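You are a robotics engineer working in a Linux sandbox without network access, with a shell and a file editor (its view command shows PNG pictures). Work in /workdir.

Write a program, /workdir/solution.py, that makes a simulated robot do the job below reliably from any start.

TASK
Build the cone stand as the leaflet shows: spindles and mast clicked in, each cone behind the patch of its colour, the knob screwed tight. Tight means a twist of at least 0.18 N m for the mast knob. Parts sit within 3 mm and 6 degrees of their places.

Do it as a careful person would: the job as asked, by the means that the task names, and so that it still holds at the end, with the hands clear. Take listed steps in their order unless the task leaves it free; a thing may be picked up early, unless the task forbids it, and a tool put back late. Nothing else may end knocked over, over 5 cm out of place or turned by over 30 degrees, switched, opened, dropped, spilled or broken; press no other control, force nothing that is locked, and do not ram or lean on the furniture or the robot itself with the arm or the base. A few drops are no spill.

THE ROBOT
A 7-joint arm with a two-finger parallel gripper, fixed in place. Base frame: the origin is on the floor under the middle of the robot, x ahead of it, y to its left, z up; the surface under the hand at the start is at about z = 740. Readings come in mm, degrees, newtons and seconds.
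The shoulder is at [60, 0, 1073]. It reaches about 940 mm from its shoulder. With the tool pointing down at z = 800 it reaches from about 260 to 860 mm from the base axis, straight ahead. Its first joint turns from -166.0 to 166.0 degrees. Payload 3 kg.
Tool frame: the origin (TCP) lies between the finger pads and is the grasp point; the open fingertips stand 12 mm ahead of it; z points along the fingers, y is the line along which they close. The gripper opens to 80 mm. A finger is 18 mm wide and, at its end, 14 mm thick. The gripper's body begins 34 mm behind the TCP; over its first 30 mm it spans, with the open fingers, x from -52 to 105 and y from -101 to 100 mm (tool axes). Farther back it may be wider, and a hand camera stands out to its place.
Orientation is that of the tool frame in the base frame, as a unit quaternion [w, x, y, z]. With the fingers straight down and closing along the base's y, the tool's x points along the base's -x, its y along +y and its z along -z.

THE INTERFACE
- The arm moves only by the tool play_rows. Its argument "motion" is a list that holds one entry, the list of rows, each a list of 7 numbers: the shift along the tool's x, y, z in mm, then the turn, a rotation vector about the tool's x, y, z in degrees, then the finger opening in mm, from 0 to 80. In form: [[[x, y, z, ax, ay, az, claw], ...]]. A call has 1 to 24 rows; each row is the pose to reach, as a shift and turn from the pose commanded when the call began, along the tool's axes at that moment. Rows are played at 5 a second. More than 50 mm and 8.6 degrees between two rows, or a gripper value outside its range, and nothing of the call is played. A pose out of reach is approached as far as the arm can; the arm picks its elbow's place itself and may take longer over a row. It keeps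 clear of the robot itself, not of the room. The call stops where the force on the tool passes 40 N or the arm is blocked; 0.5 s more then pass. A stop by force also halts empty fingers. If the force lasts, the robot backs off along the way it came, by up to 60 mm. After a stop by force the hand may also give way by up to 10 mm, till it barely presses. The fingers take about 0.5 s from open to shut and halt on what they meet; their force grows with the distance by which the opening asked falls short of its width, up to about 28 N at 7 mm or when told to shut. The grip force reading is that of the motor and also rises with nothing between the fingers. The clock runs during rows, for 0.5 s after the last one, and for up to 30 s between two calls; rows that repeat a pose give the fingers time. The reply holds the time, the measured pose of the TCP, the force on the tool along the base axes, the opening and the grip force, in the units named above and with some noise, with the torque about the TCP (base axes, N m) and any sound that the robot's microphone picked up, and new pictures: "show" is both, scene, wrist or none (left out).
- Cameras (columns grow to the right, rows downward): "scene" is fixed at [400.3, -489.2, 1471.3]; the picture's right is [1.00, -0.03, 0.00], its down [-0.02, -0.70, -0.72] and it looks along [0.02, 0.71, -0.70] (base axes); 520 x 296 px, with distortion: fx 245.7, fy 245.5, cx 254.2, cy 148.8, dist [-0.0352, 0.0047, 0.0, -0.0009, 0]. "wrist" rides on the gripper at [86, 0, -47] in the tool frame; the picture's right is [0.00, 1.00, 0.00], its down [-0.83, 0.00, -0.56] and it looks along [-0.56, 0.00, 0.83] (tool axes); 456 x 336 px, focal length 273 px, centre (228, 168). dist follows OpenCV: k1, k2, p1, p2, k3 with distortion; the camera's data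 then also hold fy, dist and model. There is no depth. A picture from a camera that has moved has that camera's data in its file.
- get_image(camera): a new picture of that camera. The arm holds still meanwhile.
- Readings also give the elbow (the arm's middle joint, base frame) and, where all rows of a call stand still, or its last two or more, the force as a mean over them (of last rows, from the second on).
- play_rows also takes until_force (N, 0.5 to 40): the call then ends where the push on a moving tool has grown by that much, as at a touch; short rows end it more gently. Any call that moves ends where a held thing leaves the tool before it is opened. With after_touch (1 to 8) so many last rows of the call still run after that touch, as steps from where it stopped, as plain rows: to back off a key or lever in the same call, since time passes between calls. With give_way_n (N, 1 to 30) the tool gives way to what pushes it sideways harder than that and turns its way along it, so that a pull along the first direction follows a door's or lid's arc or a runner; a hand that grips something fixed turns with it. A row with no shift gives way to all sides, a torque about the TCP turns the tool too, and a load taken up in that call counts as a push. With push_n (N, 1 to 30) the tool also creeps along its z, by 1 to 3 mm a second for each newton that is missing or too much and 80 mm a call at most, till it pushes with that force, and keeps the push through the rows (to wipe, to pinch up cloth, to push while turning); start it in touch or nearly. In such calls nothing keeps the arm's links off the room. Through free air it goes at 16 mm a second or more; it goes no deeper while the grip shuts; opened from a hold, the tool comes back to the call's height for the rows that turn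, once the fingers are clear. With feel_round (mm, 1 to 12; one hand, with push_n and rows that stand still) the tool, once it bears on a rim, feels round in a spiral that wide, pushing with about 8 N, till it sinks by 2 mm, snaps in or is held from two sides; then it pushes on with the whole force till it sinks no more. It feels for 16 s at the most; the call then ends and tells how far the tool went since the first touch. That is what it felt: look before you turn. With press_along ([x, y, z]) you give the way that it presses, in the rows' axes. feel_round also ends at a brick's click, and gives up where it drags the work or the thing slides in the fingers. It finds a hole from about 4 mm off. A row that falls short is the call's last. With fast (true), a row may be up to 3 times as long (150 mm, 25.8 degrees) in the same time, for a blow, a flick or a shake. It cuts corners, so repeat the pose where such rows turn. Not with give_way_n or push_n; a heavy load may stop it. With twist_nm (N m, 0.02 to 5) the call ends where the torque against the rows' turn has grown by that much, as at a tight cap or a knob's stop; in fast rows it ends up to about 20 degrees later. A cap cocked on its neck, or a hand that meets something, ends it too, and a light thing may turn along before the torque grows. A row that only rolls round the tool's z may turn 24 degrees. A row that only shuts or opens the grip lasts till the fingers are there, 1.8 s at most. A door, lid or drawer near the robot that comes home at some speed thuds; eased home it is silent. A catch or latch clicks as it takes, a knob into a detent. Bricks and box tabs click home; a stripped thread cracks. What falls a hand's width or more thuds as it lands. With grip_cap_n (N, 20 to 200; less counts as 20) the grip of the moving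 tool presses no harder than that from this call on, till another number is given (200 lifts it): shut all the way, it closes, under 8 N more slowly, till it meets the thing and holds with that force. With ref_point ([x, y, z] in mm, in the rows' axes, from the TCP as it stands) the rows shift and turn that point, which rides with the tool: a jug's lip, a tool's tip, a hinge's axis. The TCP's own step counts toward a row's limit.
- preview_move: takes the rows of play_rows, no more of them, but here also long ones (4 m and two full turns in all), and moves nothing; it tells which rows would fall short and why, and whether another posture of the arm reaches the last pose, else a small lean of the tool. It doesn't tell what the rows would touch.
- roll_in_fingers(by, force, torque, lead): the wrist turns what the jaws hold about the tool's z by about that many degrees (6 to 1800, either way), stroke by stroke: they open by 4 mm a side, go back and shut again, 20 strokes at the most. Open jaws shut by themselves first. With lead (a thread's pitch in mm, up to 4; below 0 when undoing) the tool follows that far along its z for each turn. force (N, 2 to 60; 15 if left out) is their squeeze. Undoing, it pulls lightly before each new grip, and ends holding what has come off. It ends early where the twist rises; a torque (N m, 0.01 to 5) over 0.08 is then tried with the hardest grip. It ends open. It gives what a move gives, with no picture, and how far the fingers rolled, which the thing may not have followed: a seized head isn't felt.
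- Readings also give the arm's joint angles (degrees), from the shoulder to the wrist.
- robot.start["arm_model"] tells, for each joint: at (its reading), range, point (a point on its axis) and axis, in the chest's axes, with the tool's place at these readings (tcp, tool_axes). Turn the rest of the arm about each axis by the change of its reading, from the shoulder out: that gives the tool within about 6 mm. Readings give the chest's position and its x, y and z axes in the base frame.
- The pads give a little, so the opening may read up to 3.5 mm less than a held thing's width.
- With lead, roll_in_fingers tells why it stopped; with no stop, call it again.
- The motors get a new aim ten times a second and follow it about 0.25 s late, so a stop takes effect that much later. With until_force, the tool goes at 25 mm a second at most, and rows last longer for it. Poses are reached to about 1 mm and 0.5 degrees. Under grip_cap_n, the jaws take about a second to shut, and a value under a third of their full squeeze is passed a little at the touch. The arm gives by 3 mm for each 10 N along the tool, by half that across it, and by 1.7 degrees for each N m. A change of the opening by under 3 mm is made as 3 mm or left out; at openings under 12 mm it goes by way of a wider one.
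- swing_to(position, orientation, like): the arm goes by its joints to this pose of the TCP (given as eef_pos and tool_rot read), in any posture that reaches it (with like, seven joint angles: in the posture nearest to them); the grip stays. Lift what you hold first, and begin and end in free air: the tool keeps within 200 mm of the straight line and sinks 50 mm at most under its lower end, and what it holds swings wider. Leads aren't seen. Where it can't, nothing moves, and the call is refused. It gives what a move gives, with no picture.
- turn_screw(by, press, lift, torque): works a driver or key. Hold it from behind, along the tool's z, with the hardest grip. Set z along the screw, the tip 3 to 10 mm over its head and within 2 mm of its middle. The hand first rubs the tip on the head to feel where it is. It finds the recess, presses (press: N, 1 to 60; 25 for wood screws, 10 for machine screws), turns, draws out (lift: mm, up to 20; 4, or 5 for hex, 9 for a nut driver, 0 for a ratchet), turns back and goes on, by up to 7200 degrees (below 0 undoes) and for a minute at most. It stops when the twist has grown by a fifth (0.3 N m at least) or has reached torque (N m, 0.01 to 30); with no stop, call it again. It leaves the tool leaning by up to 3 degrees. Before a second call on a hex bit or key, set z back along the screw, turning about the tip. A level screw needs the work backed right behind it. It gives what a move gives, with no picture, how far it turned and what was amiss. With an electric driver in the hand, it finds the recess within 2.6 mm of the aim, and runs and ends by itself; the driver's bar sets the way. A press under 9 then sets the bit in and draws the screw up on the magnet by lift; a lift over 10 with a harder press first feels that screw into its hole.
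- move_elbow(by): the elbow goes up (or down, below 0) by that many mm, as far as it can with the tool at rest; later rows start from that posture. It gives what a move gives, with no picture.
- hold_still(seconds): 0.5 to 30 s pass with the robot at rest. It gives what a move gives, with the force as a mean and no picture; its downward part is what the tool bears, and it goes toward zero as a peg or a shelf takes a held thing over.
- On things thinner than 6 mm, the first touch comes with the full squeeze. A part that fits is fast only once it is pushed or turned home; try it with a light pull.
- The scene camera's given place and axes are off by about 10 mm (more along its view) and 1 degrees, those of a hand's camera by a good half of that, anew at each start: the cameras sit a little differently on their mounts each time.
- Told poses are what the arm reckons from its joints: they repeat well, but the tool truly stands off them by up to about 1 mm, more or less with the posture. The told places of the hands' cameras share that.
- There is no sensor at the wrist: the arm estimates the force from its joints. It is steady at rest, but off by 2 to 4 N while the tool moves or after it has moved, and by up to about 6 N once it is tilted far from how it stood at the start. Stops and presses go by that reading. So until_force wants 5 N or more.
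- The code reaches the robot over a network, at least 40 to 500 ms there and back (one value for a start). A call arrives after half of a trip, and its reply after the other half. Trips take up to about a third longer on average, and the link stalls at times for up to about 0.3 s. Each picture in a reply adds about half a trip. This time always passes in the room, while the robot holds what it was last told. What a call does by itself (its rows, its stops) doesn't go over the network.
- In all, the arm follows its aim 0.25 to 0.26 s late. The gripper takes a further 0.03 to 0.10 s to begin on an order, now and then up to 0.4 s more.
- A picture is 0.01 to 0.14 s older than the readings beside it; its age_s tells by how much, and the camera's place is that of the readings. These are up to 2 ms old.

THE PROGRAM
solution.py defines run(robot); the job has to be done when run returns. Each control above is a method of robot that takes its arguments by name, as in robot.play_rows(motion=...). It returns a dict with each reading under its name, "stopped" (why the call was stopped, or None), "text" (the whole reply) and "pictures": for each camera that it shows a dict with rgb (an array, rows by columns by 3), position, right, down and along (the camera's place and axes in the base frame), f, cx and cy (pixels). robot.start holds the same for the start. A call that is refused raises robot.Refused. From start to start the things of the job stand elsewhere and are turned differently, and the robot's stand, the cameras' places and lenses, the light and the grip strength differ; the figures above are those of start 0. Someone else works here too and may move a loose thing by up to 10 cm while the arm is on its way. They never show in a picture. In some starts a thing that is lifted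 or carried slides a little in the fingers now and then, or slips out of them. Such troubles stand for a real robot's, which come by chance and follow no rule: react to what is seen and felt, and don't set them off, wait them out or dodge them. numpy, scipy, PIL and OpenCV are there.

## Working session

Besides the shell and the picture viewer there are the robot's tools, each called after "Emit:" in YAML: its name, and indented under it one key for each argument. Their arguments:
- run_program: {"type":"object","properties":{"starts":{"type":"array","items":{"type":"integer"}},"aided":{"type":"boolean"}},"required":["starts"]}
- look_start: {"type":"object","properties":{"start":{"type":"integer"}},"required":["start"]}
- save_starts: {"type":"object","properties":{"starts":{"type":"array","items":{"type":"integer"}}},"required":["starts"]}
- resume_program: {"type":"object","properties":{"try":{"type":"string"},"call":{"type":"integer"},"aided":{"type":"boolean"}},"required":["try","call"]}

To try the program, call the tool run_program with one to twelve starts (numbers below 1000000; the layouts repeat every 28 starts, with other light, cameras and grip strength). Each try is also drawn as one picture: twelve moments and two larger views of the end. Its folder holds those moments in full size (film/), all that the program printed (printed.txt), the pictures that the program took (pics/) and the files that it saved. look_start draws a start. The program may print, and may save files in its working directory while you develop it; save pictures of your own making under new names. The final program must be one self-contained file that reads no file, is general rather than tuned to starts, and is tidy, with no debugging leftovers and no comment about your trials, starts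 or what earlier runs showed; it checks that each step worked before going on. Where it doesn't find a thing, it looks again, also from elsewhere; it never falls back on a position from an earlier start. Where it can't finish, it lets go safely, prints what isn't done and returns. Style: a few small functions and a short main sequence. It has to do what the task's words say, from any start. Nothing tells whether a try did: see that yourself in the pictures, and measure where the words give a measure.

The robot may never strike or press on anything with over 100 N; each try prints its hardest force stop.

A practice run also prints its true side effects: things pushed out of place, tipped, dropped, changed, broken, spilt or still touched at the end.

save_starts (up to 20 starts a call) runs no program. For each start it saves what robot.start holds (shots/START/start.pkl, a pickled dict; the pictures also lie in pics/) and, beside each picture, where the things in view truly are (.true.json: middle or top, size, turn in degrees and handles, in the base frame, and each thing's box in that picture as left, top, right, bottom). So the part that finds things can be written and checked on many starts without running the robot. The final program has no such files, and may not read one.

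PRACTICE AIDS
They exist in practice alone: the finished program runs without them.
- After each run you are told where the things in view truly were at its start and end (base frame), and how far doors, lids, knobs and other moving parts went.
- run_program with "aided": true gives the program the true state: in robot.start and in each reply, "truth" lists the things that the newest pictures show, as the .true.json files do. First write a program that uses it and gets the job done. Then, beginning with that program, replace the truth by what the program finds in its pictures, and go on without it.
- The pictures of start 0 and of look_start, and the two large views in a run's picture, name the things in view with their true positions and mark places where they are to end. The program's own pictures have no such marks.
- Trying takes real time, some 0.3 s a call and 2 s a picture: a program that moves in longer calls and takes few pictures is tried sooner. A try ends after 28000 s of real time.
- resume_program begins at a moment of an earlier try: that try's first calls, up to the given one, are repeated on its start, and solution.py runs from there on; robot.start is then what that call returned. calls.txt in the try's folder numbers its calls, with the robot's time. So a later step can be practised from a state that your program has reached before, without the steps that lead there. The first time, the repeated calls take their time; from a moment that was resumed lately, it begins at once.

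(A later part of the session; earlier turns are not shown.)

```bash
cd /workdir && wc -l src/*.py && cat build.sh && cat src/a_geometry.py src/b_parts.py
```

```text
   84 src/a_geometry.py
  171 src/b_parts.py
  239 src/c_vision.py
  307 src/d_scene.py
  159 src/e_arm.py
  246 src/f_plan.py
  115 src/g_look.py
  224 src/h_skills.py
  108 src/i_main.py
 1653 total
#!/bin/bash
cat src/[a-z]_*.py "$@" > solution.py && python3 -m pyflakes solution.py 2>/dev/null; python3 -c "import ast;ast.parse(open('solution.py').read())"; wc -l solution.py
"""Builds the cone stand: spindles, dishes, holders, cones, mast, guide bar and knob.

Every thing is a few simple solids. The hand camera finds it by colour and measures it by
fitting the solids' edges; the same solids keep the hand clear of it. Units: mm, degrees, N.
"""
from collections import namedtuple
from contextlib import suppress
from dataclasses import dataclass, replace
from functools import lru_cache
from itertools import islice, product

import cv2
import numpy as np
from scipy.spatial.transform import Rotation

UP = np.array([0., 0., 1.])
SHOULDER = np.array([60., 0., 1073.])
TABLE = 740.


class Trouble(Exception):
    """A step did not work; it may be tried again."""


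class Lost(Trouble):
    """A part is not where it was thought to be."""

    def __init__(self, part):
        super().__init__(f'the {part.kind.name} is not where it was')
        self.part = part


# ---------------------------------------------------------------- frames

def frame(place=(0, 0, 0), turn=(0, 0, 0)):
    """A rigid frame from a place and a rotation vector."""
    result = np.eye(4)
    result[:3, :3] = cv2.Rodrigues(np.radians(np.array(turn, float)))[0]
    result[:3, 3] = place
    return result


def spin(angle):
    return frame(turn=(0, 0, angle))


def raised(pose, height):
    return frame(UP * height) @ pose


def to_world(pose, points):
    return np.asarray(points) @ pose[:3, :3].T + pose[:3, 3]


def to_local(pose, points):
    return (np.asarray(points) - pose[:3, 3]) @ pose[:3, :3]


def length(vectors):
    return np.linalg.norm(vectors, axis=-1)


def heading(vector):
    return np.degrees(np.arctan2(vector[1], vector[0]))


def bearing(place):
    return heading(place[:2] - SHOULDER[:2])


def radius_of(place):
    return length(place[:2] - SHOULDER[:2])


def tilt_of(pose):
    """The angle between a frame's z and the vertical."""
    return np.degrees(np.arccos(np.clip(pose[2, 2], -1, 1)))


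def hand_pose(place, yaw, tilt=0):
    """The tool pointing down, then leaning by tilt towards yaw, the way that its camera looks."""
    return frame(place, (0, 0, yaw)) @ frame(turn=(0, 180 - tilt, 0))


# ---------------------------------------------------------------- shapes

Solid = namedtuple('Solid', 'round low high a b x y')


def peg(low, high, radius, top_radius=None, x=0):
    return Solid(True, low, high, radius, top_radius or radius, x, 0)


def box(low, high, long, wide, x=0, y=0):
    return Solid(False, low, high, long / 2, wide / 2, x, y)


def distance(solids, points):
    """How far points lie outside the solids; negative inside."""
    nearest = np.full(points.shape[:-1], np.inf)
    for s in solids:
        x, y, z = abs(points[..., 0] - s.x), abs(points[..., 1] - s.y), points[..., 2]
        if s.round:
            side = np.hypot(x, y) - s.a - (s.b - s.a) * np.clip((z - s.low) / (s.high - s.low), 0, 1)
        else:
            side = np.maximum(x - s.a, y - s.b)
        nearest = np.minimum(nearest, np.maximum(side, np.maximum(s.low - z, z - s.high)))
    return nearest


def rim(s, z, step):
    """Points round a solid at height z, about step apart, and the tangents there."""
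    if s.round:
        radius = np.interp(z, (s.low, s.high), (s.a, s.b))
        angles = np.linspace(0, 2 * np.pi, 6 + int(2 * np.pi * radius / step), endpoint=False)
        way = np.c_[np.cos(angles), np.sin(angles), 0 * angles]
        return radius * way + (s.x, s.y, z), way[:, [1, 0, 2]] * (-1, 1, 0)
    ends = corners(s, z)
    return joined(segment(ends[k - 1], ends[k], step) for k in range(4))


def corners(s, z):
    return np.array([(s.x + i * s.a, s.y + j * s.b, z) for i, j in ((1, 1), (-1, 1), (-1, -1), (1, -1))])


def segment(start, end, step):
    count = 1 + int(length(end - start) / step)
    shares = (np.arange(count)[:, None] + .5) / count
    return start + shares * (end - start), np.tile((end - start) / length(end - start), (count, 1))


def joined(pieces):
    return tuple(np.concatenate(part) for part in zip(*pieces))


def edges(s, eye, step):
    """The rims and the sides of a solid as seen from eye: points and tangents."""
    if s.round:
        towards = eye[:2] - (s.x, s.y)
        radius = s.a + (s.b - s.a) * (eye[2] - s.low) / (s.high - s.low)
        angles = np.radians(heading(towards)) + np.arccos(np.clip(radius / length(towards), -1, 1)) * np.array([-1, 1])
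        way = np.c_[np.cos(angles), np.sin(angles), 0 * angles]
        sides = zip(s.a * way + (s.x, s.y, s.low), s.b * way + (s.x, s.y, s.high))
    else:
        sides = zip(corners(s, s.low), corners(s, s.high))
    return joined([rim(s, s.low, step), rim(s, s.high, step)] + [segment(a, b, step) for a, b in sides])


@lru_cache(maxsize=None)
def skin(solids):
    """Points all over the solids."""
    points = []
    for s in solids:
        step = max(5, min(s.a + s.b, s.high - s.low) / 15)
        points += [rim(s, z, step)[0] for z in np.linspace(s.low, s.high, 2 + int((s.high - s.low) / step))]
        xs, ys = (np.linspace(-half, half, 2 + int(2 * half / step)) for half in (s.b if s.round else s.a, s.b))
        top = np.array([(s.x + x, s.y + y, s.high) for x in xs for y in ys])
        points.append(top[distance([s], top) < .01])
    return np.concatenate(points)


# ---------------------------------------------------------------- the things

@dataclass(frozen=True)
class Kind:
    name: str
    colour: object       # what the first solid looks like: a word, or (hue, spread, least saturation)
    solids: tuple
    marks: tuple = ()    # holes and prints on faces that look up, or at height 0 down
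    stand: tuple = ()    # the wooden fixture in which it waits on its board
    repeat: int = 0      # the turn about its axis after which it is the same; 0 if round
    rests: tuple = (0,)  # the tilts at which it may be found
    leans: tuple = ()    # more tilts, with one end up on something
    lays: tuple = (0,)   # the tilts at which it may be put down
    grip: float = 0      # where it is held, above its foot
    width: float = 0     # how thick it is there
    seat: float = 0      # the height of its foot in the finished stand
    entry: float = 0     # how far above its seat it meets its hole or pin
    slack: float = 0     # how far it may be left to slide home by itself


SLOTS = (-118, -48, 48, 118)
PATCHES = tuple(box(14, 14, 32.2, 14.2, x, -38.9) for x in SLOTS)
PLATE = box(0, 14, 300.2, 97.9)
BASE = Kind('base', 'white',
            (PLATE, box(14, 39.6, 22.5, 22.5), *(peg(14, 29, 10.7, x=x) for x in SLOTS)),
            (box(39.7, 39.7, 13, 13), *(peg(29.2, 29.2, 4.4, x=x) for x in SLOTS), *PATCHES),
            repeat=360, grip=33, width=22.6)
PROPPED = (42, 54, 66, 74, 82, 98, 106, 114, 126, 138)
SPINDLE = Kind('spindle', 'steel', (peg(0, 80, 4),), stand=(peg(0, 21, 10.9),),
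               rests=(0, 90), leans=PROPPED, lays=(90,), grip=68, width=8, seat=14, entry=16)
DISH = Kind('dish', 'dark', (peg(0, 8.7, 28),), (peg(1.7, 1.7, 4.2), peg(0, 0, 4.2)),
            lays=(0, 70), grip=5.5, width=56, seat=30, entry=64, slack=48)
HOLDER = Kind('holder', (16, 8, .5), (peg(0, 35, 14.5, 10.6),), (peg(35, 35, 4.4), peg(0, 0, 4.4)),
              rests=(0, 96, 180), lays=(0, 96, 110), grip=25, width=25, seat=33, entry=61, slack=45)
CONE = Kind('cone', None, (peg(13.7, 90, 25.7, 18.2), peg(0, 13.7, 21), peg(90, 100, 9.1)), (peg(100, 100, 6.9),),
            rests=(0, 95), lays=(0, 95), grip=80, width=40, seat=33, entry=61, slack=21)
MAST = Kind('mast', 'steel', (box(0, 165, 12.1, 12.1), box(165, 176.5, 7.8, 7.8), peg(176.5, 184.5, 2.5)),
            stand=(box(0, 28, 29.5, 29.5),), repeat=90,
            rests=(0, 90), leans=PROPPED, lays=(90,), grip=155, width=12, seat=14, entry=26)
BAR = Kind('guide bar', (178, 16, .35), (box(0, 12, 260, 18),),
           (box(12, 12, 9.1, 9.1), *(peg(12, 12, 5, x=x) for x in SLOTS)),
           repeat=180, leans=(-36, -24, -14, -6, 6, 14, 24, 36), grip=7, width=18, seat=179, entry=20)
KNOB = Kind('knob', (357, 9, .5), (peg(9.5, 19.7, 14.4), peg(0, 9.5, 9)),
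            rests=(0, 52, 90, 180), lays=(0, 15, 105), grip=19, width=29, seat=192, entry=7, slack=5)
LEAFLET = Kind('leaflet', 'white', (box(0, 310, 3, 430),))
EASEL = (box(-20, 310, 180, 450, x=94),)  # the room under and behind the leaflet
BOARD_HEIGHT = 8
WOOD = (32, 13, .25)
TIGHT = .26  # N m for the knob, with a margin over the 0.18 asked for


def resting(kind, tilt, ground):
    """The pose of a thing that lies at a tilt on the ground, with its first solid over the origin."""
    pose = frame(turn=(0, tilt, 0))
    pose[:2, 3] = -to_world(pose, skin(kind.solids[:1])).mean(0)[:2]
    return raised(pose, ground - to_world(pose, skin(kind.solids))[:, 2].min())


def end_for_end(kind, pose):
    return pose @ frame(kind.solids[0].high * UP, (0, 180, 0))


class Thing:
    """A thing at a pose; its origin is the middle of its foot."""

    def __init__(self, kind, pose, in_stand=False):
        self.kind, self.pose, self.in_stand = kind, pose, in_stand

    @property
    def solids(self):
        return self.kind.solids + (self.kind.stand if self.in_stand else ())

    @property
    def middle(self):
        return to_world(self.pose, UP * max(s.high for s in self.solids) / 2)

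    def points(self):
        return to_world(self.pose, skin(self.solids))

    def distance(self, points):
        return distance(self.solids, to_local(self.pose, points))


def fingers(gap, stroke=0):
    """The two fingers in the tool's frame, with the space that each sweeps as it opens by stroke."""
    return tuple(box(low, high, 18, thick + stroke, y=side * (gap + thick + stroke) / 2)
                 for side in (-1, 1) for low, high, thick in ((-8, 12.5, 14), (-34, -8, 26)))


PAD = (box(-5.6, 11.4, 17, 80),)
PALM = (box(-100, -34, 64, 202), box(-100, -34, 158, 70, x=27), box(-260, -100, 110, 110))
WRIST = (peg(-62, 62, 62),)
```

```bash
cd /workdir && cat src/c_vision.py src/d_scene.py
```

```text
# ---------------------------------------------------------------- seeing

CELL = 2.
GAMMA = 2.2
ACROSS = np.array([-1, 1, -.4, -.2, 0, .2, .4])  # in widths of a rod: beside it, then on it


class Camera:
    """What all pictures share: how the camera sits off its told mount, and its white."""

    def __init__(self):
        self.error = np.eye(4)
        self.white = np.ones(3, np.float32)


class View:
    """One picture of the hand camera."""

    def __init__(self, picture, camera, tool, gap):
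        self.rgb, self.camera, self.tool, self.gap = picture['rgb'], camera, tool, gap
        self.image = self.rgb.astype(np.float32)
        self.smooth = cv2.GaussianBlur(self.image, (0, 0), .8)
        self.blinds = []  # the corners of what rides with the hand and hides the room
        for s in fingers(gap - 2, 2):
            s = s._replace(a=s.a + 2)
            self.blinds.append(to_world(tool, np.r_[corners(s, s.low), corners(s, s.high + 2)]))
        self.told = frame(picture['position'])
        self.told[:3, :3] = Rotation.from_matrix(np.c_[picture['right'], picture['down'], picture['along']]).as_matrix()
        self.f, self.centre = picture['f'], np.array([picture['cx'], picture['cy']]) - .5

    @property
    def pose(self):
        return self.told @ self.camera.error

    def project(self, points):
        seen = to_local(self.pose, points)
        return self.f * seen[..., :2] / np.maximum(seen[..., 2:], 1) + self.centre

    def free(self, known=()):
        """The pixels that the hand, and any known convex pieces, leave free."""
        mask = np.zeros(self.rgb.shape[:2], np.uint8)
        mask[3:-3, 3:-3] = 1
        for piece in (*self.blinds, *known):
            hull = cv2.convexHull(self.project(piece).astype(np.int32))
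            cv2.fillConvexPoly(mask, hull, 0)
            cv2.polylines(mask, [hull], True, 0, 3)
        return mask

    def shows(self, points):
        return sample(self.free(), self.project(points)[None])[0] > 0

    def likeness(self, colour):
        """How much each pixel looks like the colour, from 0 to 1."""
        balanced = self.smooth / self.camera.white
        hue, saturation, value = cv2.split(cv2.cvtColor(balanced, cv2.COLOR_RGB2HSV))
        value /= np.percentile(value[::4, ::4], 90)
        green = (balanced[..., 1] - balanced[..., 0]) / (balanced[..., 1] + 1)
        if colour == 'steel':
            ground = cv2.medianBlur(self.rgb, 31).astype(np.float32)
            return ramp(length(self.image - ground) / (length(ground) + 30), .08, .2) * ramp(saturation, .42, .28)
        if colour == 'white':
            return ramp(saturation, .3, .2) * ramp(value, .45, .65) * ramp(green, .05, .02)
        if colour == 'dark':
            return ramp(saturation, .4, .25) * ramp(value, .7, .5)
        if colour == 'board':
            return ramp(green, .015, .04) * ramp(saturation, .35, .28) * ramp(value, .25, .4)
        middle, spread, least = colour
        return ramp(abs((hue - middle + 180) % 360 - 180), 1.5 * spread, .75 * spread) * ramp(saturation, least - .1, least + .05)


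def ramp(values, nothing, full):
    return np.clip((values - nothing) / (full - nothing), 0, 1)


def sample(image, pixels, how=cv2.INTER_NEAREST):
    return cv2.remap(image, pixels.astype(np.float32), None, how)


def hidden(points, eye, things, start=.8):
    """Which points the things hide from eye."""
    way = (eye - points) / length(eye - points)[:, None]
    rays = points + way * (start + np.linspace(0, 1, 40) ** 1.7 * 180)[:, None, None]
    covered = np.zeros(len(points), bool)
    for thing in things:
        if thing.distance(rays[::3, ::5]).min() < 25:
            covered |= (thing.distance(rays) < -.1).any(0)
    return covered


def outline(thing, view, others):
    """The edges of a thing that a view should show: points and tangents in the thing's frame."""
    eye = view.pose[:3, 3]
    local = to_local(thing.pose, eye)
    step = max(2.5, length(eye - thing.middle) / 70)
    pieces = [(edges(s, local, step * (1 + max(s.a, s.b) / 50)), .8) for s in thing.solids]
    pieces += [(rim(s, s.high, step), 10) for s in thing.kind.marks
               if (local[2] - s.high if s.high else -local[2]) > .25 * length(local)]
    points, tangents = joined(piece for piece, _ in pieces)
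    start = np.concatenate([np.full(len(piece[0]), start) for piece, start in pieces])
    keep = view.shows(to_world(thing.pose, points))
    if keep.any():
        world = to_world(thing.pose, points[keep])
        world += (start[keep] - .8)[:, None] * (eye - world) / length(eye - world)[:, None]
        keep[keep] = ~hidden(world, eye, [thing, *others])
    return points[keep], tangents[keep]


def nearest_edges(view, points, tangents, span):
    """Looks across each model edge for the picture's edge: where it is, its normal, whether there is one."""
    pixels = view.project(points)
    along = view.project(points + .1 * tangents) - pixels
    normals = along[:, ::-1] * (1, -1) / (length(along)[:, None] + 1e-9)
    steps = np.arange(-span - 1.5, span + 1.6, .25)
    profile = sample(view.image, pixels[:, None] + normals[:, None] * steps[:, None], cv2.INTER_CUBIC).clip(0)
    light = profile ** GAMMA
    slope, steps = length(light[:, 4:] - light[:, :-4]), steps[2:-2]
    slope /= GAMMA * (profile.mean((1, 2))[:, None] + 10) ** (GAMMA - 1)
    peak = slope >= cv2.dilate(slope, np.ones((1, 7)))
    best = np.argmax(peak * np.sqrt(slope) * np.exp(-(steps / span) ** 2) * (abs(steps) <= span), axis=1)
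    strength = slope[np.arange(len(best)), best]
    weights = (abs(steps - steps[best, None]) <= 1) * np.maximum(slope - strength[:, None] / 2, 0) + 1e-9
    return pixels + normals * ((weights @ steps) / weights.sum(1))[:, None], normals, (strength > 8) & (best > 0)


def misfit(view, points, pixels, normals, axes):
    """Edge distances in pixels, and how they change as the thing moves about axes or the camera on its mount."""
    seen = to_local(view.pose, points)
    pull = view.f / seen[:, 2:] * np.c_[normals, -(normals * seen[:, :2]).sum(1) / seen[:, 2]]
    push = pull @ view.pose[:3, :3].T @ axes[:3, :3]
    change = np.c_[push, np.radians(np.cross(to_local(axes, points), push)), -pull, -np.radians(np.cross(seen, pull))]
    return ((view.project(points) - pixels) * normals).sum(1), change


def fit(thing, views, others, doubt, spans=(5, 3, 2), axes=None, mount=(0,) * 6):
    """Moves a thing onto its edges in the views; returns the share of its edges that are then met.

    doubt says how far it may be off along and about axes (upright ones at its middle if left out),
    mount the same for the camera on its mount.
    """
    axes = frame(thing.middle) if axes is None else axes
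    start, camera = np.linalg.inv(axes) @ thing.pose, views[0].camera
    error, scale, moved = camera.error, np.r_[doubt, mount], np.zeros(12)
    others = [other for other in others if other is not thing]
    views = [view for view in views if view.shows(thing.points()[::7]).mean() > .15]
    for stage, span in enumerate(spans):
        if stage in (0, len(spans) - 1):
            models = [(view, *outline(thing, view, others)) for view in views]
            models = [model for model in models if len(model[1]) > 7]
        if not models:
            return 0
        found = [nearest_edges(view, to_world(thing.pose, points), tangents @ thing.pose[:3, :3].T, span)
                 for view, points, tangents in models]
        there = np.concatenate([edge[2] for edge in found])
        for _ in range(4):
            off, change = joined(misfit(view, to_world(thing.pose, points), *edge[:2], axes)
                                 for (view, points, _), edge in zip(models, found))
            weights, change = there / (1 + (off / (span / 4)) ** 2) / 2, change * scale
            moved -= np.linalg.solve(change.T * weights @ change + np.eye(12), change.T @ (weights * off) + moved)
            shifts = (moved * scale).reshape(4, 3)
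            thing.pose, camera.error = axes @ frame(*shifts[:2]) @ start, error @ frame(*shifts[2:])
    leeway = np.concatenate([np.full(len(points), .5 + .35 * view.f / length(view.pose[:3, 3] - thing.middle))
                             for view, points, _ in models])
    return np.sum(there & (abs(off) < leeway)) / (len(off) + 8)


def steel_along(view, axes, kind):
    """How much each point on the axes of rods looks like steel: paler than both its sides, or a shade off white ones."""
    across = np.cross(axes[:, -1:] - axes[:, :1], view.pose[:3, 3] - axes[:, :1])
    strips = axes[:, :, None] + (across / length(across)[..., None])[:, :, None] * kind.width * ACROSS[:, None]
    pixels = view.project(strips).reshape(len(axes), -1, 2)
    colours = sample(view.smooth, pixels, cv2.INTER_LINEAR).reshape(strips.shape) / view.camera.white + 4
    shade = colours.mean(-1)
    tint = colours / shade[..., None] - 1
    side, inside = tint[:, :, :2, None], tint[:, :, None, 2:]
    paler = ramp(((side - inside) * side).sum(-1) / (length(side) ** 2 + .002), .2, .6)
    shaded = ramp(abs(shade[:, :, None, 2:] / shade[:, :, :2, None] - 1), .05, .2) * ramp(length(side), .09, .05)
    grey = ramp(length(inside) - length(side) / 2, .12, .06)
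    gleam = shade[..., 3:6].max(-1) / shade[..., [2, 6]].mean(-1) if kind.solids[0].round else 2
    return (grey * np.maximum(paler, shaded)).min(2).mean(-1) * ramp(gleam, .95, 1.2)


def trace(rod, views, others, doubt):
    """Moves a rod, whose gleam would pass for an edge, onto the steel in the views; returns how well it covers it."""
    views = [view for view in views if view.shows(rod.points()[::7]).mean() > .15]
    if not views:
        return 0
    heights = np.r_[-6, -2, rod.kind.solids[-1].high + np.array([2, 6]), np.linspace(1, rod.kind.solids[0].high - 1, 20)]
    line, signs = to_world(rod.pose, heights[:, None] * UP) - rod.middle, np.sign(np.arange(len(heights)) - 3.5)
    mean, spread, dice = np.zeros(6), np.array(doubt, float), np.random.default_rng(0)
    for _ in range(10):
        moves = mean + spread * dice.normal(size=(120, 6))
        axes = rod.middle + moves[:, None, :3] + line @ Rotation.from_rotvec(-moves[:, 3:], degrees=True).as_matrix()
        best = moves[np.argsort(sum(steel_along(view, axes, rod.kind) @ signs for view in views))[-15:]]
        mean, spread = best.mean(0), (spread + 2 * best.std(0)) / 3
    rod.pose = frame(rod.middle + mean[:3], mean[3:]) @ frame(-rod.middle) @ rod.pose
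    axis = to_world(rod.pose, heights[:, None] * UP)
    seen = np.array([view.shows(axis) & ~hidden(axis, view.pose[:3, 3], others, rod.kind.width) for view in views])
    steel = seen * np.concatenate([steel_along(view, axis[None], rod.kind) for view in views])
    return steel[:, 4:].sum() / (seen[:, 4:].sum() + 4) - steel[:, [0, 3]].sum() / (seen[:, [0, 3]].sum() + 2) / 2


class Tally:
    """What the views agree on: how much each place over a square of the table looks like a colour."""

    def __init__(self, views, colour, centre, radius, known=()):
        self.views, self.corner, self.size = views, np.asarray(centre)[:2] - radius, int(2 * radius / CELL)
        self.maps = [np.dstack([view.likeness(colour), np.ones_like(view.image[..., 0])]) * view.free(known)[..., None]
                     for view in views]

    def level(self, z):
        total = np.zeros((self.size, self.size, 2), np.float32)
        for view, both in zip(self.views, self.maps):
            lens = np.array([[view.f, 0, view.centre[0]], [0, view.f, view.centre[1]], [0, 0, 1]])
            plane = np.array([[CELL, 0, self.corner[0]], [0, CELL, self.corner[1]], [0, 0, z], [0, 0, 1]])
            total += cv2.warpPerspective(both, lens @ np.linalg.inv(view.pose)[:3] @ plane, total.shape[:2],
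                                         flags=cv2.INTER_LINEAR | cv2.WARP_INVERSE_MAP)
        return total[..., 0] / np.maximum(total[..., 1], 1.5)

    def guesses(self, body, lies, most):
        """The likeliest poses of a solid that lies in one of these ways, turned about the vertical, with their votes."""
        best, which, poses = np.zeros((self.size,) * 2), np.zeros((self.size,) * 2, int), []
        for lie in lies:
            points = to_world(lie, skin((body,)))
            radius, level = length(points[:, :2]).max(), abs(np.sin(2 * np.radians(tilt_of(lie)))) < .24
            shares = (.3, .6, .9) if level else np.arange(.1, 1, .16)
            heights = np.interp(shares, (0, 1), (points[:, 2].min(), points[:, 2].max()))
            levels = [self.level(z) for z in heights]
            cells = np.arange(-int(radius / CELL) - 7, int(radius / CELL) + 8) * CELL
            grid = np.stack(np.meshgrid(cells, cells, heights), -1)
            for yaw in np.arange(0, 180, np.clip(400 / radius, 4, 15)) if 0 < tilt_of(lie) < 180 or radius > 50 else [0]:
                outside = distance([body], to_local(spin(yaw) @ lie, grid))
                inner, ring = outside < 0, (outside > 4) & (outside < 12)
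                kernel = (inner / inner.sum() - ring / ring.sum()).astype(np.float32)
                score = sum(cv2.filter2D(level, -1, kernel[..., k]) for k, level in enumerate(levels))
                which[score > best], best = len(poses), np.maximum(best, score)
                poses.append(spin(yaw) @ lie)
        peaks = np.argwhere((best > .2) & (best == cv2.dilate(best, np.ones((15, 15)))))
        for row, column in sorted(peaks, key=lambda peak: -best[tuple(peak)])[:most]:
            yield best[row, column], frame((*self.corner + CELL * np.array([column, row]), 0)) @ poses[which[row, column]]


# ---------------------------------------------------------------- the scene

BASE_DOUBT = (10, 10, 5, 0, 0, 5)
MOUNT_DOUBT = (6, 6, 6, 1, 1, 1)
WORK_RADIUS = 980
NEARBY = 300


def colours_at(views, spots):
    """The colours of spots in all views that show them, each with its brightest channel at one."""
    colours = np.concatenate([sample(view.image, view.project(spots)[None])[0][view.shows(spots)] for view in views])
    if not len(colours):
        return np.ones((1, 3), np.float32)
    colours = colours[colours.max(1) <= max(250, np.percentile(colours.max(1), 20))]
    return colours / (colours.max(1, keepdims=True) + 1e-3)


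def overlap(one, other):
    """Whether two things take up the same place."""
    return min(other.distance(one.middle), one.distance(other.middle)) < 3 or (other.distance(one.points()) < -2).mean() > .1


def is_fallen_rod(thing):
    return bool(thing.kind.stand) and tilt_of(thing.pose) > 20


def turned_about_middle(thing, turn):
    return frame(thing.middle, turn) @ frame(-thing.middle) @ thing.pose


class Scene:
    """What is known to be on the table."""

    def __init__(self):
        self.camera = Camera()
        self.base, self.table = None, TABLE
        self.boards, self.fixed, self.loose = [], [], []
        self.mounted = []  # pairs of a part and its pose on the base
        self.missing = []  # the kind of each part that has yet to be found
< truncated lines 281-307 >
...n(ways, key=lambda way: colours_at(views, to_world(way, patches)).min(1).mean()))
            if fit(base, views, self.things(self.base), BASE_DOUBT, (5, 3, 2, 2), mount=mount) > .4:
                self.base = base
                return True
            self.camera.error = error
        return False

    def learn_colours(self, views):
        """Takes white from the base; returns the kind of cone that belongs behind each patch."""
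        def colour(spots):
            return np.median(colours_at(views, to_world(self.base.pose, spots)), axis=0)

        self.camera.white = colour([(x, y, 14) for x in range(-130, 131, 20) for y in (-22, 25, 38)])
        cones = {}
        for patch in PATCHES:
            paint = colour([(patch.x + x, patch.y, 14) for x in (-9, 0, 9)]) / self.camera.white
            hue, saturation, _ = cv2.cvtColor(paint[None, None], cv2.COLOR_RGB2HSV)[0, 0]
            cones[patch.x] = replace(CONE, colour=(hue + 3, 12, .3) if saturation > .15 else 'white')
        return cones

    def find_boards(self, views, radius):
        tally = Tally(views, 'board', self.base.middle, radius)
        green = (tally.level(self.table + BOARD_HEIGHT) > .4).astype(np.uint8)
        green = cv2.morphologyEx(green, cv2.MORPH_OPEN, np.ones((4, 4)))
        for contour in cv2.findContours(green, cv2.RETR_EXTERNAL, cv2.CHAIN_APPROX_NONE)[0]:
            middle, size, yaw = cv2.minAreaRect(contour)
            place = np.r_[tally.corner + CELL * np.array(middle), self.table]
            if cv2.contourArea(contour) * CELL ** 2 > 15000 and radius_of(place) < WORK_RADIUS:
                kind = Kind('board', 'board', (box(0, BOARD_HEIGHT, *(CELL * np.array(size))),))
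                self.boards.append(Thing(kind, frame(place, (0, 0, yaw))))

    def find_leaflet(self, views, radius):
        """Finds the leaflet, a white sheet that leans back, by its lower part, so that the hand can keep off it."""
        tally, heights, best = Tally(views, 'white', self.base.middle, radius), np.array([0, 25, 55]), .2
        levels = [cv2.resize(tally.level(self.table + z), None, fx=.5, fy=.5, interpolation=cv2.INTER_AREA)
                  for z in heights]
        cells = np.arange(-66, 67) * 2 * CELL
        grid = np.stack(np.meshgrid(cells, cells, heights), -1)
        places = tally.corner + 2 * CELL * (np.dstack(np.indices(levels[0].shape)[::-1]) + .25)
        near = np.min([length(places - thing.middle[:2]) for thing in self.things()], axis=0) < 330
        near &= length(places - SHOULDER[:2]) > 600
        for yaw in bearing(self.base.middle) + np.arange(-60, 91, 1.5):
            lean = spin(yaw) @ frame(turn=(0, 30, 0))
            behind, across, _ = np.moveaxis(to_local(lean, grid), -1, 0)
            beyond = abs(across) - LEAFLET.solids[0].b
            sheet = (abs(behind - 6) < 6) & (beyond < 0)
            around = (abs(behind - 6) < 6) & (abs(beyond - 15) < 15) | (abs(behind + 8) < 8) & (beyond < 0) & (heights == 0)
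            kernel = (sheet / sheet.sum() - around / around.sum()).astype(np.float32)
            score = sum(cv2.filter2D(level, -1, kernel[..., k]) for k, level in enumerate(levels))[near]
            leaflet = Thing(LEAFLET, frame((*places[near][score.argmax()], self.table)) @ lean)
            if score.max() > best and all(leaflet.distance(thing.points()).min() > 0
                                          for thing in (self.base, *self.loose)):
                best, self.fixed = score.max(), [leaflet]

    def adjust(self, thing, views, doubt, spans):
        """Fits a thing to the views in the way that suits it; returns how well they then show it."""
        if thing.kind is SPINDLE and is_fallen_rod(thing):
            return trace(thing, views, self.things(thing), doubt)
        return fit(thing, views, self.things(thing), doubt, spans)

    def measure(self, thing, views):
        """Fits a loose thing; if it fits as well when laid on the ground in one of its ways, it is laid so."""
        lean = 0 if thing.in_stand else 5
        quality = self.adjust(thing, views, (3, 3, 3, lean, lean, 10), (3, 2, 2))
        free, tilt, axis = thing.pose, tilt_of(thing.pose), np.cross(UP, thing.pose[:3, 2])
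        rest = min(thing.kind.rests, key=lambda rest: abs(rest - tilt))
        thing.pose = turned_about_middle(thing, axis / (length(axis) + 1e-9) * (rest - tilt))
        levels = self.table, self.table + BOARD_HEIGHT, self.ground(thing.points()).max()
        sink = min((thing.points()[:, 2].min() - level for level in levels), key=abs)
        if is_fallen_rod(thing):
            sink = thing.points()[:, 2].min() - self.ground(thing.middle)
        if abs(rest - tilt) < 6 and abs(sink) < (8 if is_fallen_rod(thing) else 4):
            thing.pose, propped = raised(thing.pose, -sink), self.may_lie(Thing(thing.kind, free), 4)
            laid = self.adjust(thing, views, (3, 3, .3, 0, 0, 5), (3, 2))
            if laid > quality - (.05 if propped else .25) and self.may_lie(thing, 4):
                return laid
        thing.pose = free
        return quality

    def examine(self, thing, views):
        """Measures a thing from a rough guess; at the edge of a board or of the plate it may lean."""
        guess = thing.pose
        if not is_fallen_rod(thing):
            fit(thing, views, self.things(thing), (8, 8, 4, 0, 0, 15), (10, 7, 5))
        elif trace(thing, views, self.things(thing), (8, 8, 5, 7, 7, 7)) < .25:
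            return 0
        starts, results = [thing.pose], []
        if thing.kind is DISH and np.ptp(self.ground(thing.points())) > 0:
            middle = np.r_[thing.middle[:2], self.ground(thing.points()).max() + 4]
            starts += [frame(middle, 15 * spin(angle)[:3, 0]) @ frame(-4.4 * UP) for angle in range(0, 360, 45)]
        elif thing.kind is MAST:
            ways = [raised(thing.pose, -4), raised(end_for_end(MAST, thing.pose), -4)] if is_fallen_rod(thing) else starts
            slides = (-12, 0, 12) if is_fallen_rod(thing) else (0,)
            starts = [way @ frame(slide * UP, turn * UP) for way in ways for slide in slides for turn in (0, 30, 60)]
        elif is_fallen_rod(thing):
            starts.append(guess)
        elif tilt_of(thing.pose) > 20:
            fit(thing, views, self.things(thing), (12, 12, 5, 8, 8, 10), (thing.kind.width // 2, 10, 7, 5))
            starts.append(thing.pose)
        for thing.pose in starts:
            if thing.kind is MAST and is_fallen_rod(thing):
                fit(thing, views, self.things(thing), (8, 8, 4, 4, 4, 4), (10, 7, 5))
            results.append((self.measure(thing, views), thing.pose))
        quality, thing.pose = max(results, key=lambda result: result[0])
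        return quality

    def in_sight(self, thing, views):
        """Whether the views should show enough of a thing to tell if it is there."""
        return sum(len(outline(thing, view, self.things(thing))[0]) for view in views) > 60

    def confirm(self, thing, views, least=.45):
        """Corrects a thing's pose from new views; tells whether they show it there."""
        before = thing.pose
        at_rest = min(abs(tilt_of(before) - rest) for rest in thing.kind.rests) < .5
        doubt = (2, 2, .3, 0, 0, 1) if thing is self.base else (3, 3, .3, 0, 0, 3) if at_rest else (3, 3, 1, 2, 2, 3)
        if self.adjust(thing, views, doubt, (8, 5, 3, 2)) > least:
            return True
        thing.pose = before
        return False

    def lies_reversed(self, part, views):
        """Turns a part end for end if the views show it better so."""
        others, both = self.things(part), [Thing(part.kind, pose) for pose in (part.pose, end_for_end(part.kind, part.pose))]
        as_thought, turned = (fit(thing, views, others, (3, 3, 1, 1, 1, 2), (8, 5, 3, 2)) for thing in both)
        if turned < max(as_thought + .03, .5):
            return False
        part.pose = both[1].pose
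        return True

    def standing_guesses(self, kind, views, centre, radius):
        """Where a part may wait upright in a wooden stand, which is easier to make out than the part."""
        for stand in self.fixed:
            if stand.kind.solids == kind.stand:
                yield .5, Thing(kind, stand.pose)
        for vote, pose in Tally(views, WOOD, centre, radius).guesses(kind.stand[0], [frame((self.table + 7) * UP)], 34):
            thing = Thing(kind, pose, in_stand=True)
            if self.ground(thing.middle) > self.table and self.has_room(thing):
                yield vote, thing

    def guesses(self, kind, tilts, views, centre, radius):
        """Where a loose part may lie at one of the tilts, with the votes for it."""
        grounds = (7,) if not kind.stand else (0, 7, 14) if len(tilts) == 1 else (2, 12)
        lies = [resting(kind, tilt, self.table + ground) for tilt in tilts for ground in grounds]
        tally = Tally(views, kind.colour, centre, radius, self.pieces(kind.colour) if kind.colour in ('steel', 'white') else ())
        for vote, pose in tally.guesses(kind.solids[0], lies, 40):
            thing = Thing(kind, pose)
            if kind.stand and len(tilts) == 1:
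                thing.pose = raised(pose, np.median(self.ground(thing.points())) - thing.points()[:, 2].min())
            seen = sum(view.shows(thing.points()[::7]).mean() > .3 for view in views) > 1
            if seen and radius_of(thing.middle) < WORK_RADIUS and self.has_room(thing) and self.may_lie(thing, 9):
                yield vote, thing
                if not kind.stand and 45 < tilts[0] < 180:
                    yield vote, Thing(kind, turned_about_middle(thing, 180 * UP))

    def pieces(self, colour):
        """What is known to be there and might pass for a thing of a colour, as convex pieces."""
        pieces = [to_world(thing.pose, np.r_[rim(s, s.low, 4)[0], rim(s, s.high, 4)[0]])
                  for thing in self.things() for s in thing.solids + thing.kind.marks if s is not PLATE or colour == 'white']
        for slab in (self.base, *self.boards):
            s = slab.solids[0]
            ends = np.array([corners(s._replace(a=s.a + grow, b=s.b + grow), z) for grow in (-2, 2) for z in (s.low, s.high)])
            pieces += [to_world(slab.pose, np.r_[ends[:, k - 1], ends[:, k]]) for k in range(4) if colour == 'steel']
        return pieces

    def has_room(self, thing):
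        """Whether nothing else is known to be where a thing is, but for an empty stand of its own."""
        others = [other for other in self.things() if thing.in_stand or other.kind.solids != thing.kind.stand]
        return not any(distance(EASEL, to_local(other.pose, thing.middle)) < 0 if other.kind is LEAFLET
                       else overlap(thing, other) for other in others)

    def may_lie(self, thing, margin):
        """Whether a long thing is borne on both sides of its middle."""
        if not thing.kind.leans or thing.kind.stand and tilt_of(thing.pose) < 10:
            return True
        points = thing.points()
        gaps = np.min([points[:, 2] - self.ground(points), *(other.distance(points) for other in self.things(thing))], axis=0)
        along = to_local(thing.pose, points)[:, 2 if thing.kind.stand else 0]
        return all(abs(half.min()) < margin for half in (gaps[along < along.mean()], gaps[along > along.mean()]))

    def polish(self, thing, views, quality):
        """Examines a thing again from a spiral of places round it, as the fit may have caught the wrong edges."""
        results, stride = [(quality, thing.pose)], 2 + thing.kind.width / 10
        while len(results) < 20 and results[-1][0] < .7:
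            thing.pose = frame(stride * np.sqrt(len(results)) * spin(137.5 * len(results))[:3, 0]) @ results[0][1]
            results.append((self.examine(thing, views), thing.pose))
        quality, thing.pose = max(results, key=lambda result: result[0])
        return quality

    def candidates(self, kind, views, centre, radius):
        """Examines the likeliest guesses till there are enough good ones; returns them as quality, vote and thing."""
        tried, count = [], self.missing.count(kind)
        ways = [[tilt] for tilt in kind.rests] + [kind.leans] * bool(kind.leans and radius <= NEARBY)
        searches = [islice(self.guesses(kind, tilts, views, centre, radius), 2 * count + 8) for tilts in ways]
        for guesses in [self.standing_guesses(kind, views, centre, radius)] * bool(kind.stand) + searches:
            for vote, thing in guesses if sum(entry[0] > .65 for entry in tried) < count else ():
                quality = self.examine(thing, views) - self.distrust(thing)
                if self.may_lie(thing, 4) and self.has_room(thing):
                    tried.append((quality, vote, thing))
        tried.sort(key=lambda entry: -entry[0] - entry[1] / 2)
        if sum(entry[0] > .6 for entry in tried) < count:
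            tried[:count + 3] = [(self.polish(thing, views, quality) - self.distrust(thing), vote, thing)
                                 for quality, vote, thing in tried[:count + 3]]
        return sorted(tried, key=lambda entry: -entry[0] - entry[1] / 2)

    def distrust(self, thing):
        """How much less a find is worth because it has failed before, or is a rod that stands on its own."""
        balances = bool(thing.kind.stand) and not thing.in_stand and not is_fallen_rod(thing)
        return .1 * (balances + sum(overlap(thing, other) for other in self.refuted))

    def find(self, kind, views, centre, radius):
        """Takes up the missing parts of a kind that the views show."""
        for quality, _, thing in self.candidates(kind, views, centre, radius):
            if kind in self.missing and quality > .5 and self.has_room(thing) and self.may_lie(thing, 4):
                self.missing.remove(kind)
                self.loose.append(thing)

    def find_missing(self, views, centre, radius):
        """Returns the missing parts that it has found in the views."""
        known = len(self.loose)
        for kind in dict.fromkeys(self.missing):
            self.find(kind, views, centre, radius)
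        return self.loose[known:]

    def shows_seated(self, part, views):
        """Whether the views show a mounted part at its place."""
        others, seen = self.things(part), Thing(part.kind, part.pose)
        views = [view for view in views if view.shows(part.points()).mean() > .4]
        return bool(views) and fit(seen, views, others, (1.5, 1.5, 3, 2, 2, 2), (4, 3, 2)) > .5 and length(seen.middle - part.middle) < 3

    def take_up(self, part):
        """Notes that a part has been taken; its stand stays behind."""
        self.loose.remove(part)
        if part.in_stand:
            self.fixed.append(Thing(replace(part.kind, solids=part.kind.stand), part.pose))
            part.in_stand = False

    def forget(self, part):
        self.loose = [thing for thing in self.loose if thing is not part]
        self.mounted = [pair for pair in self.mounted if pair[0] is not part]
        self.missing.append(part.kind)
```

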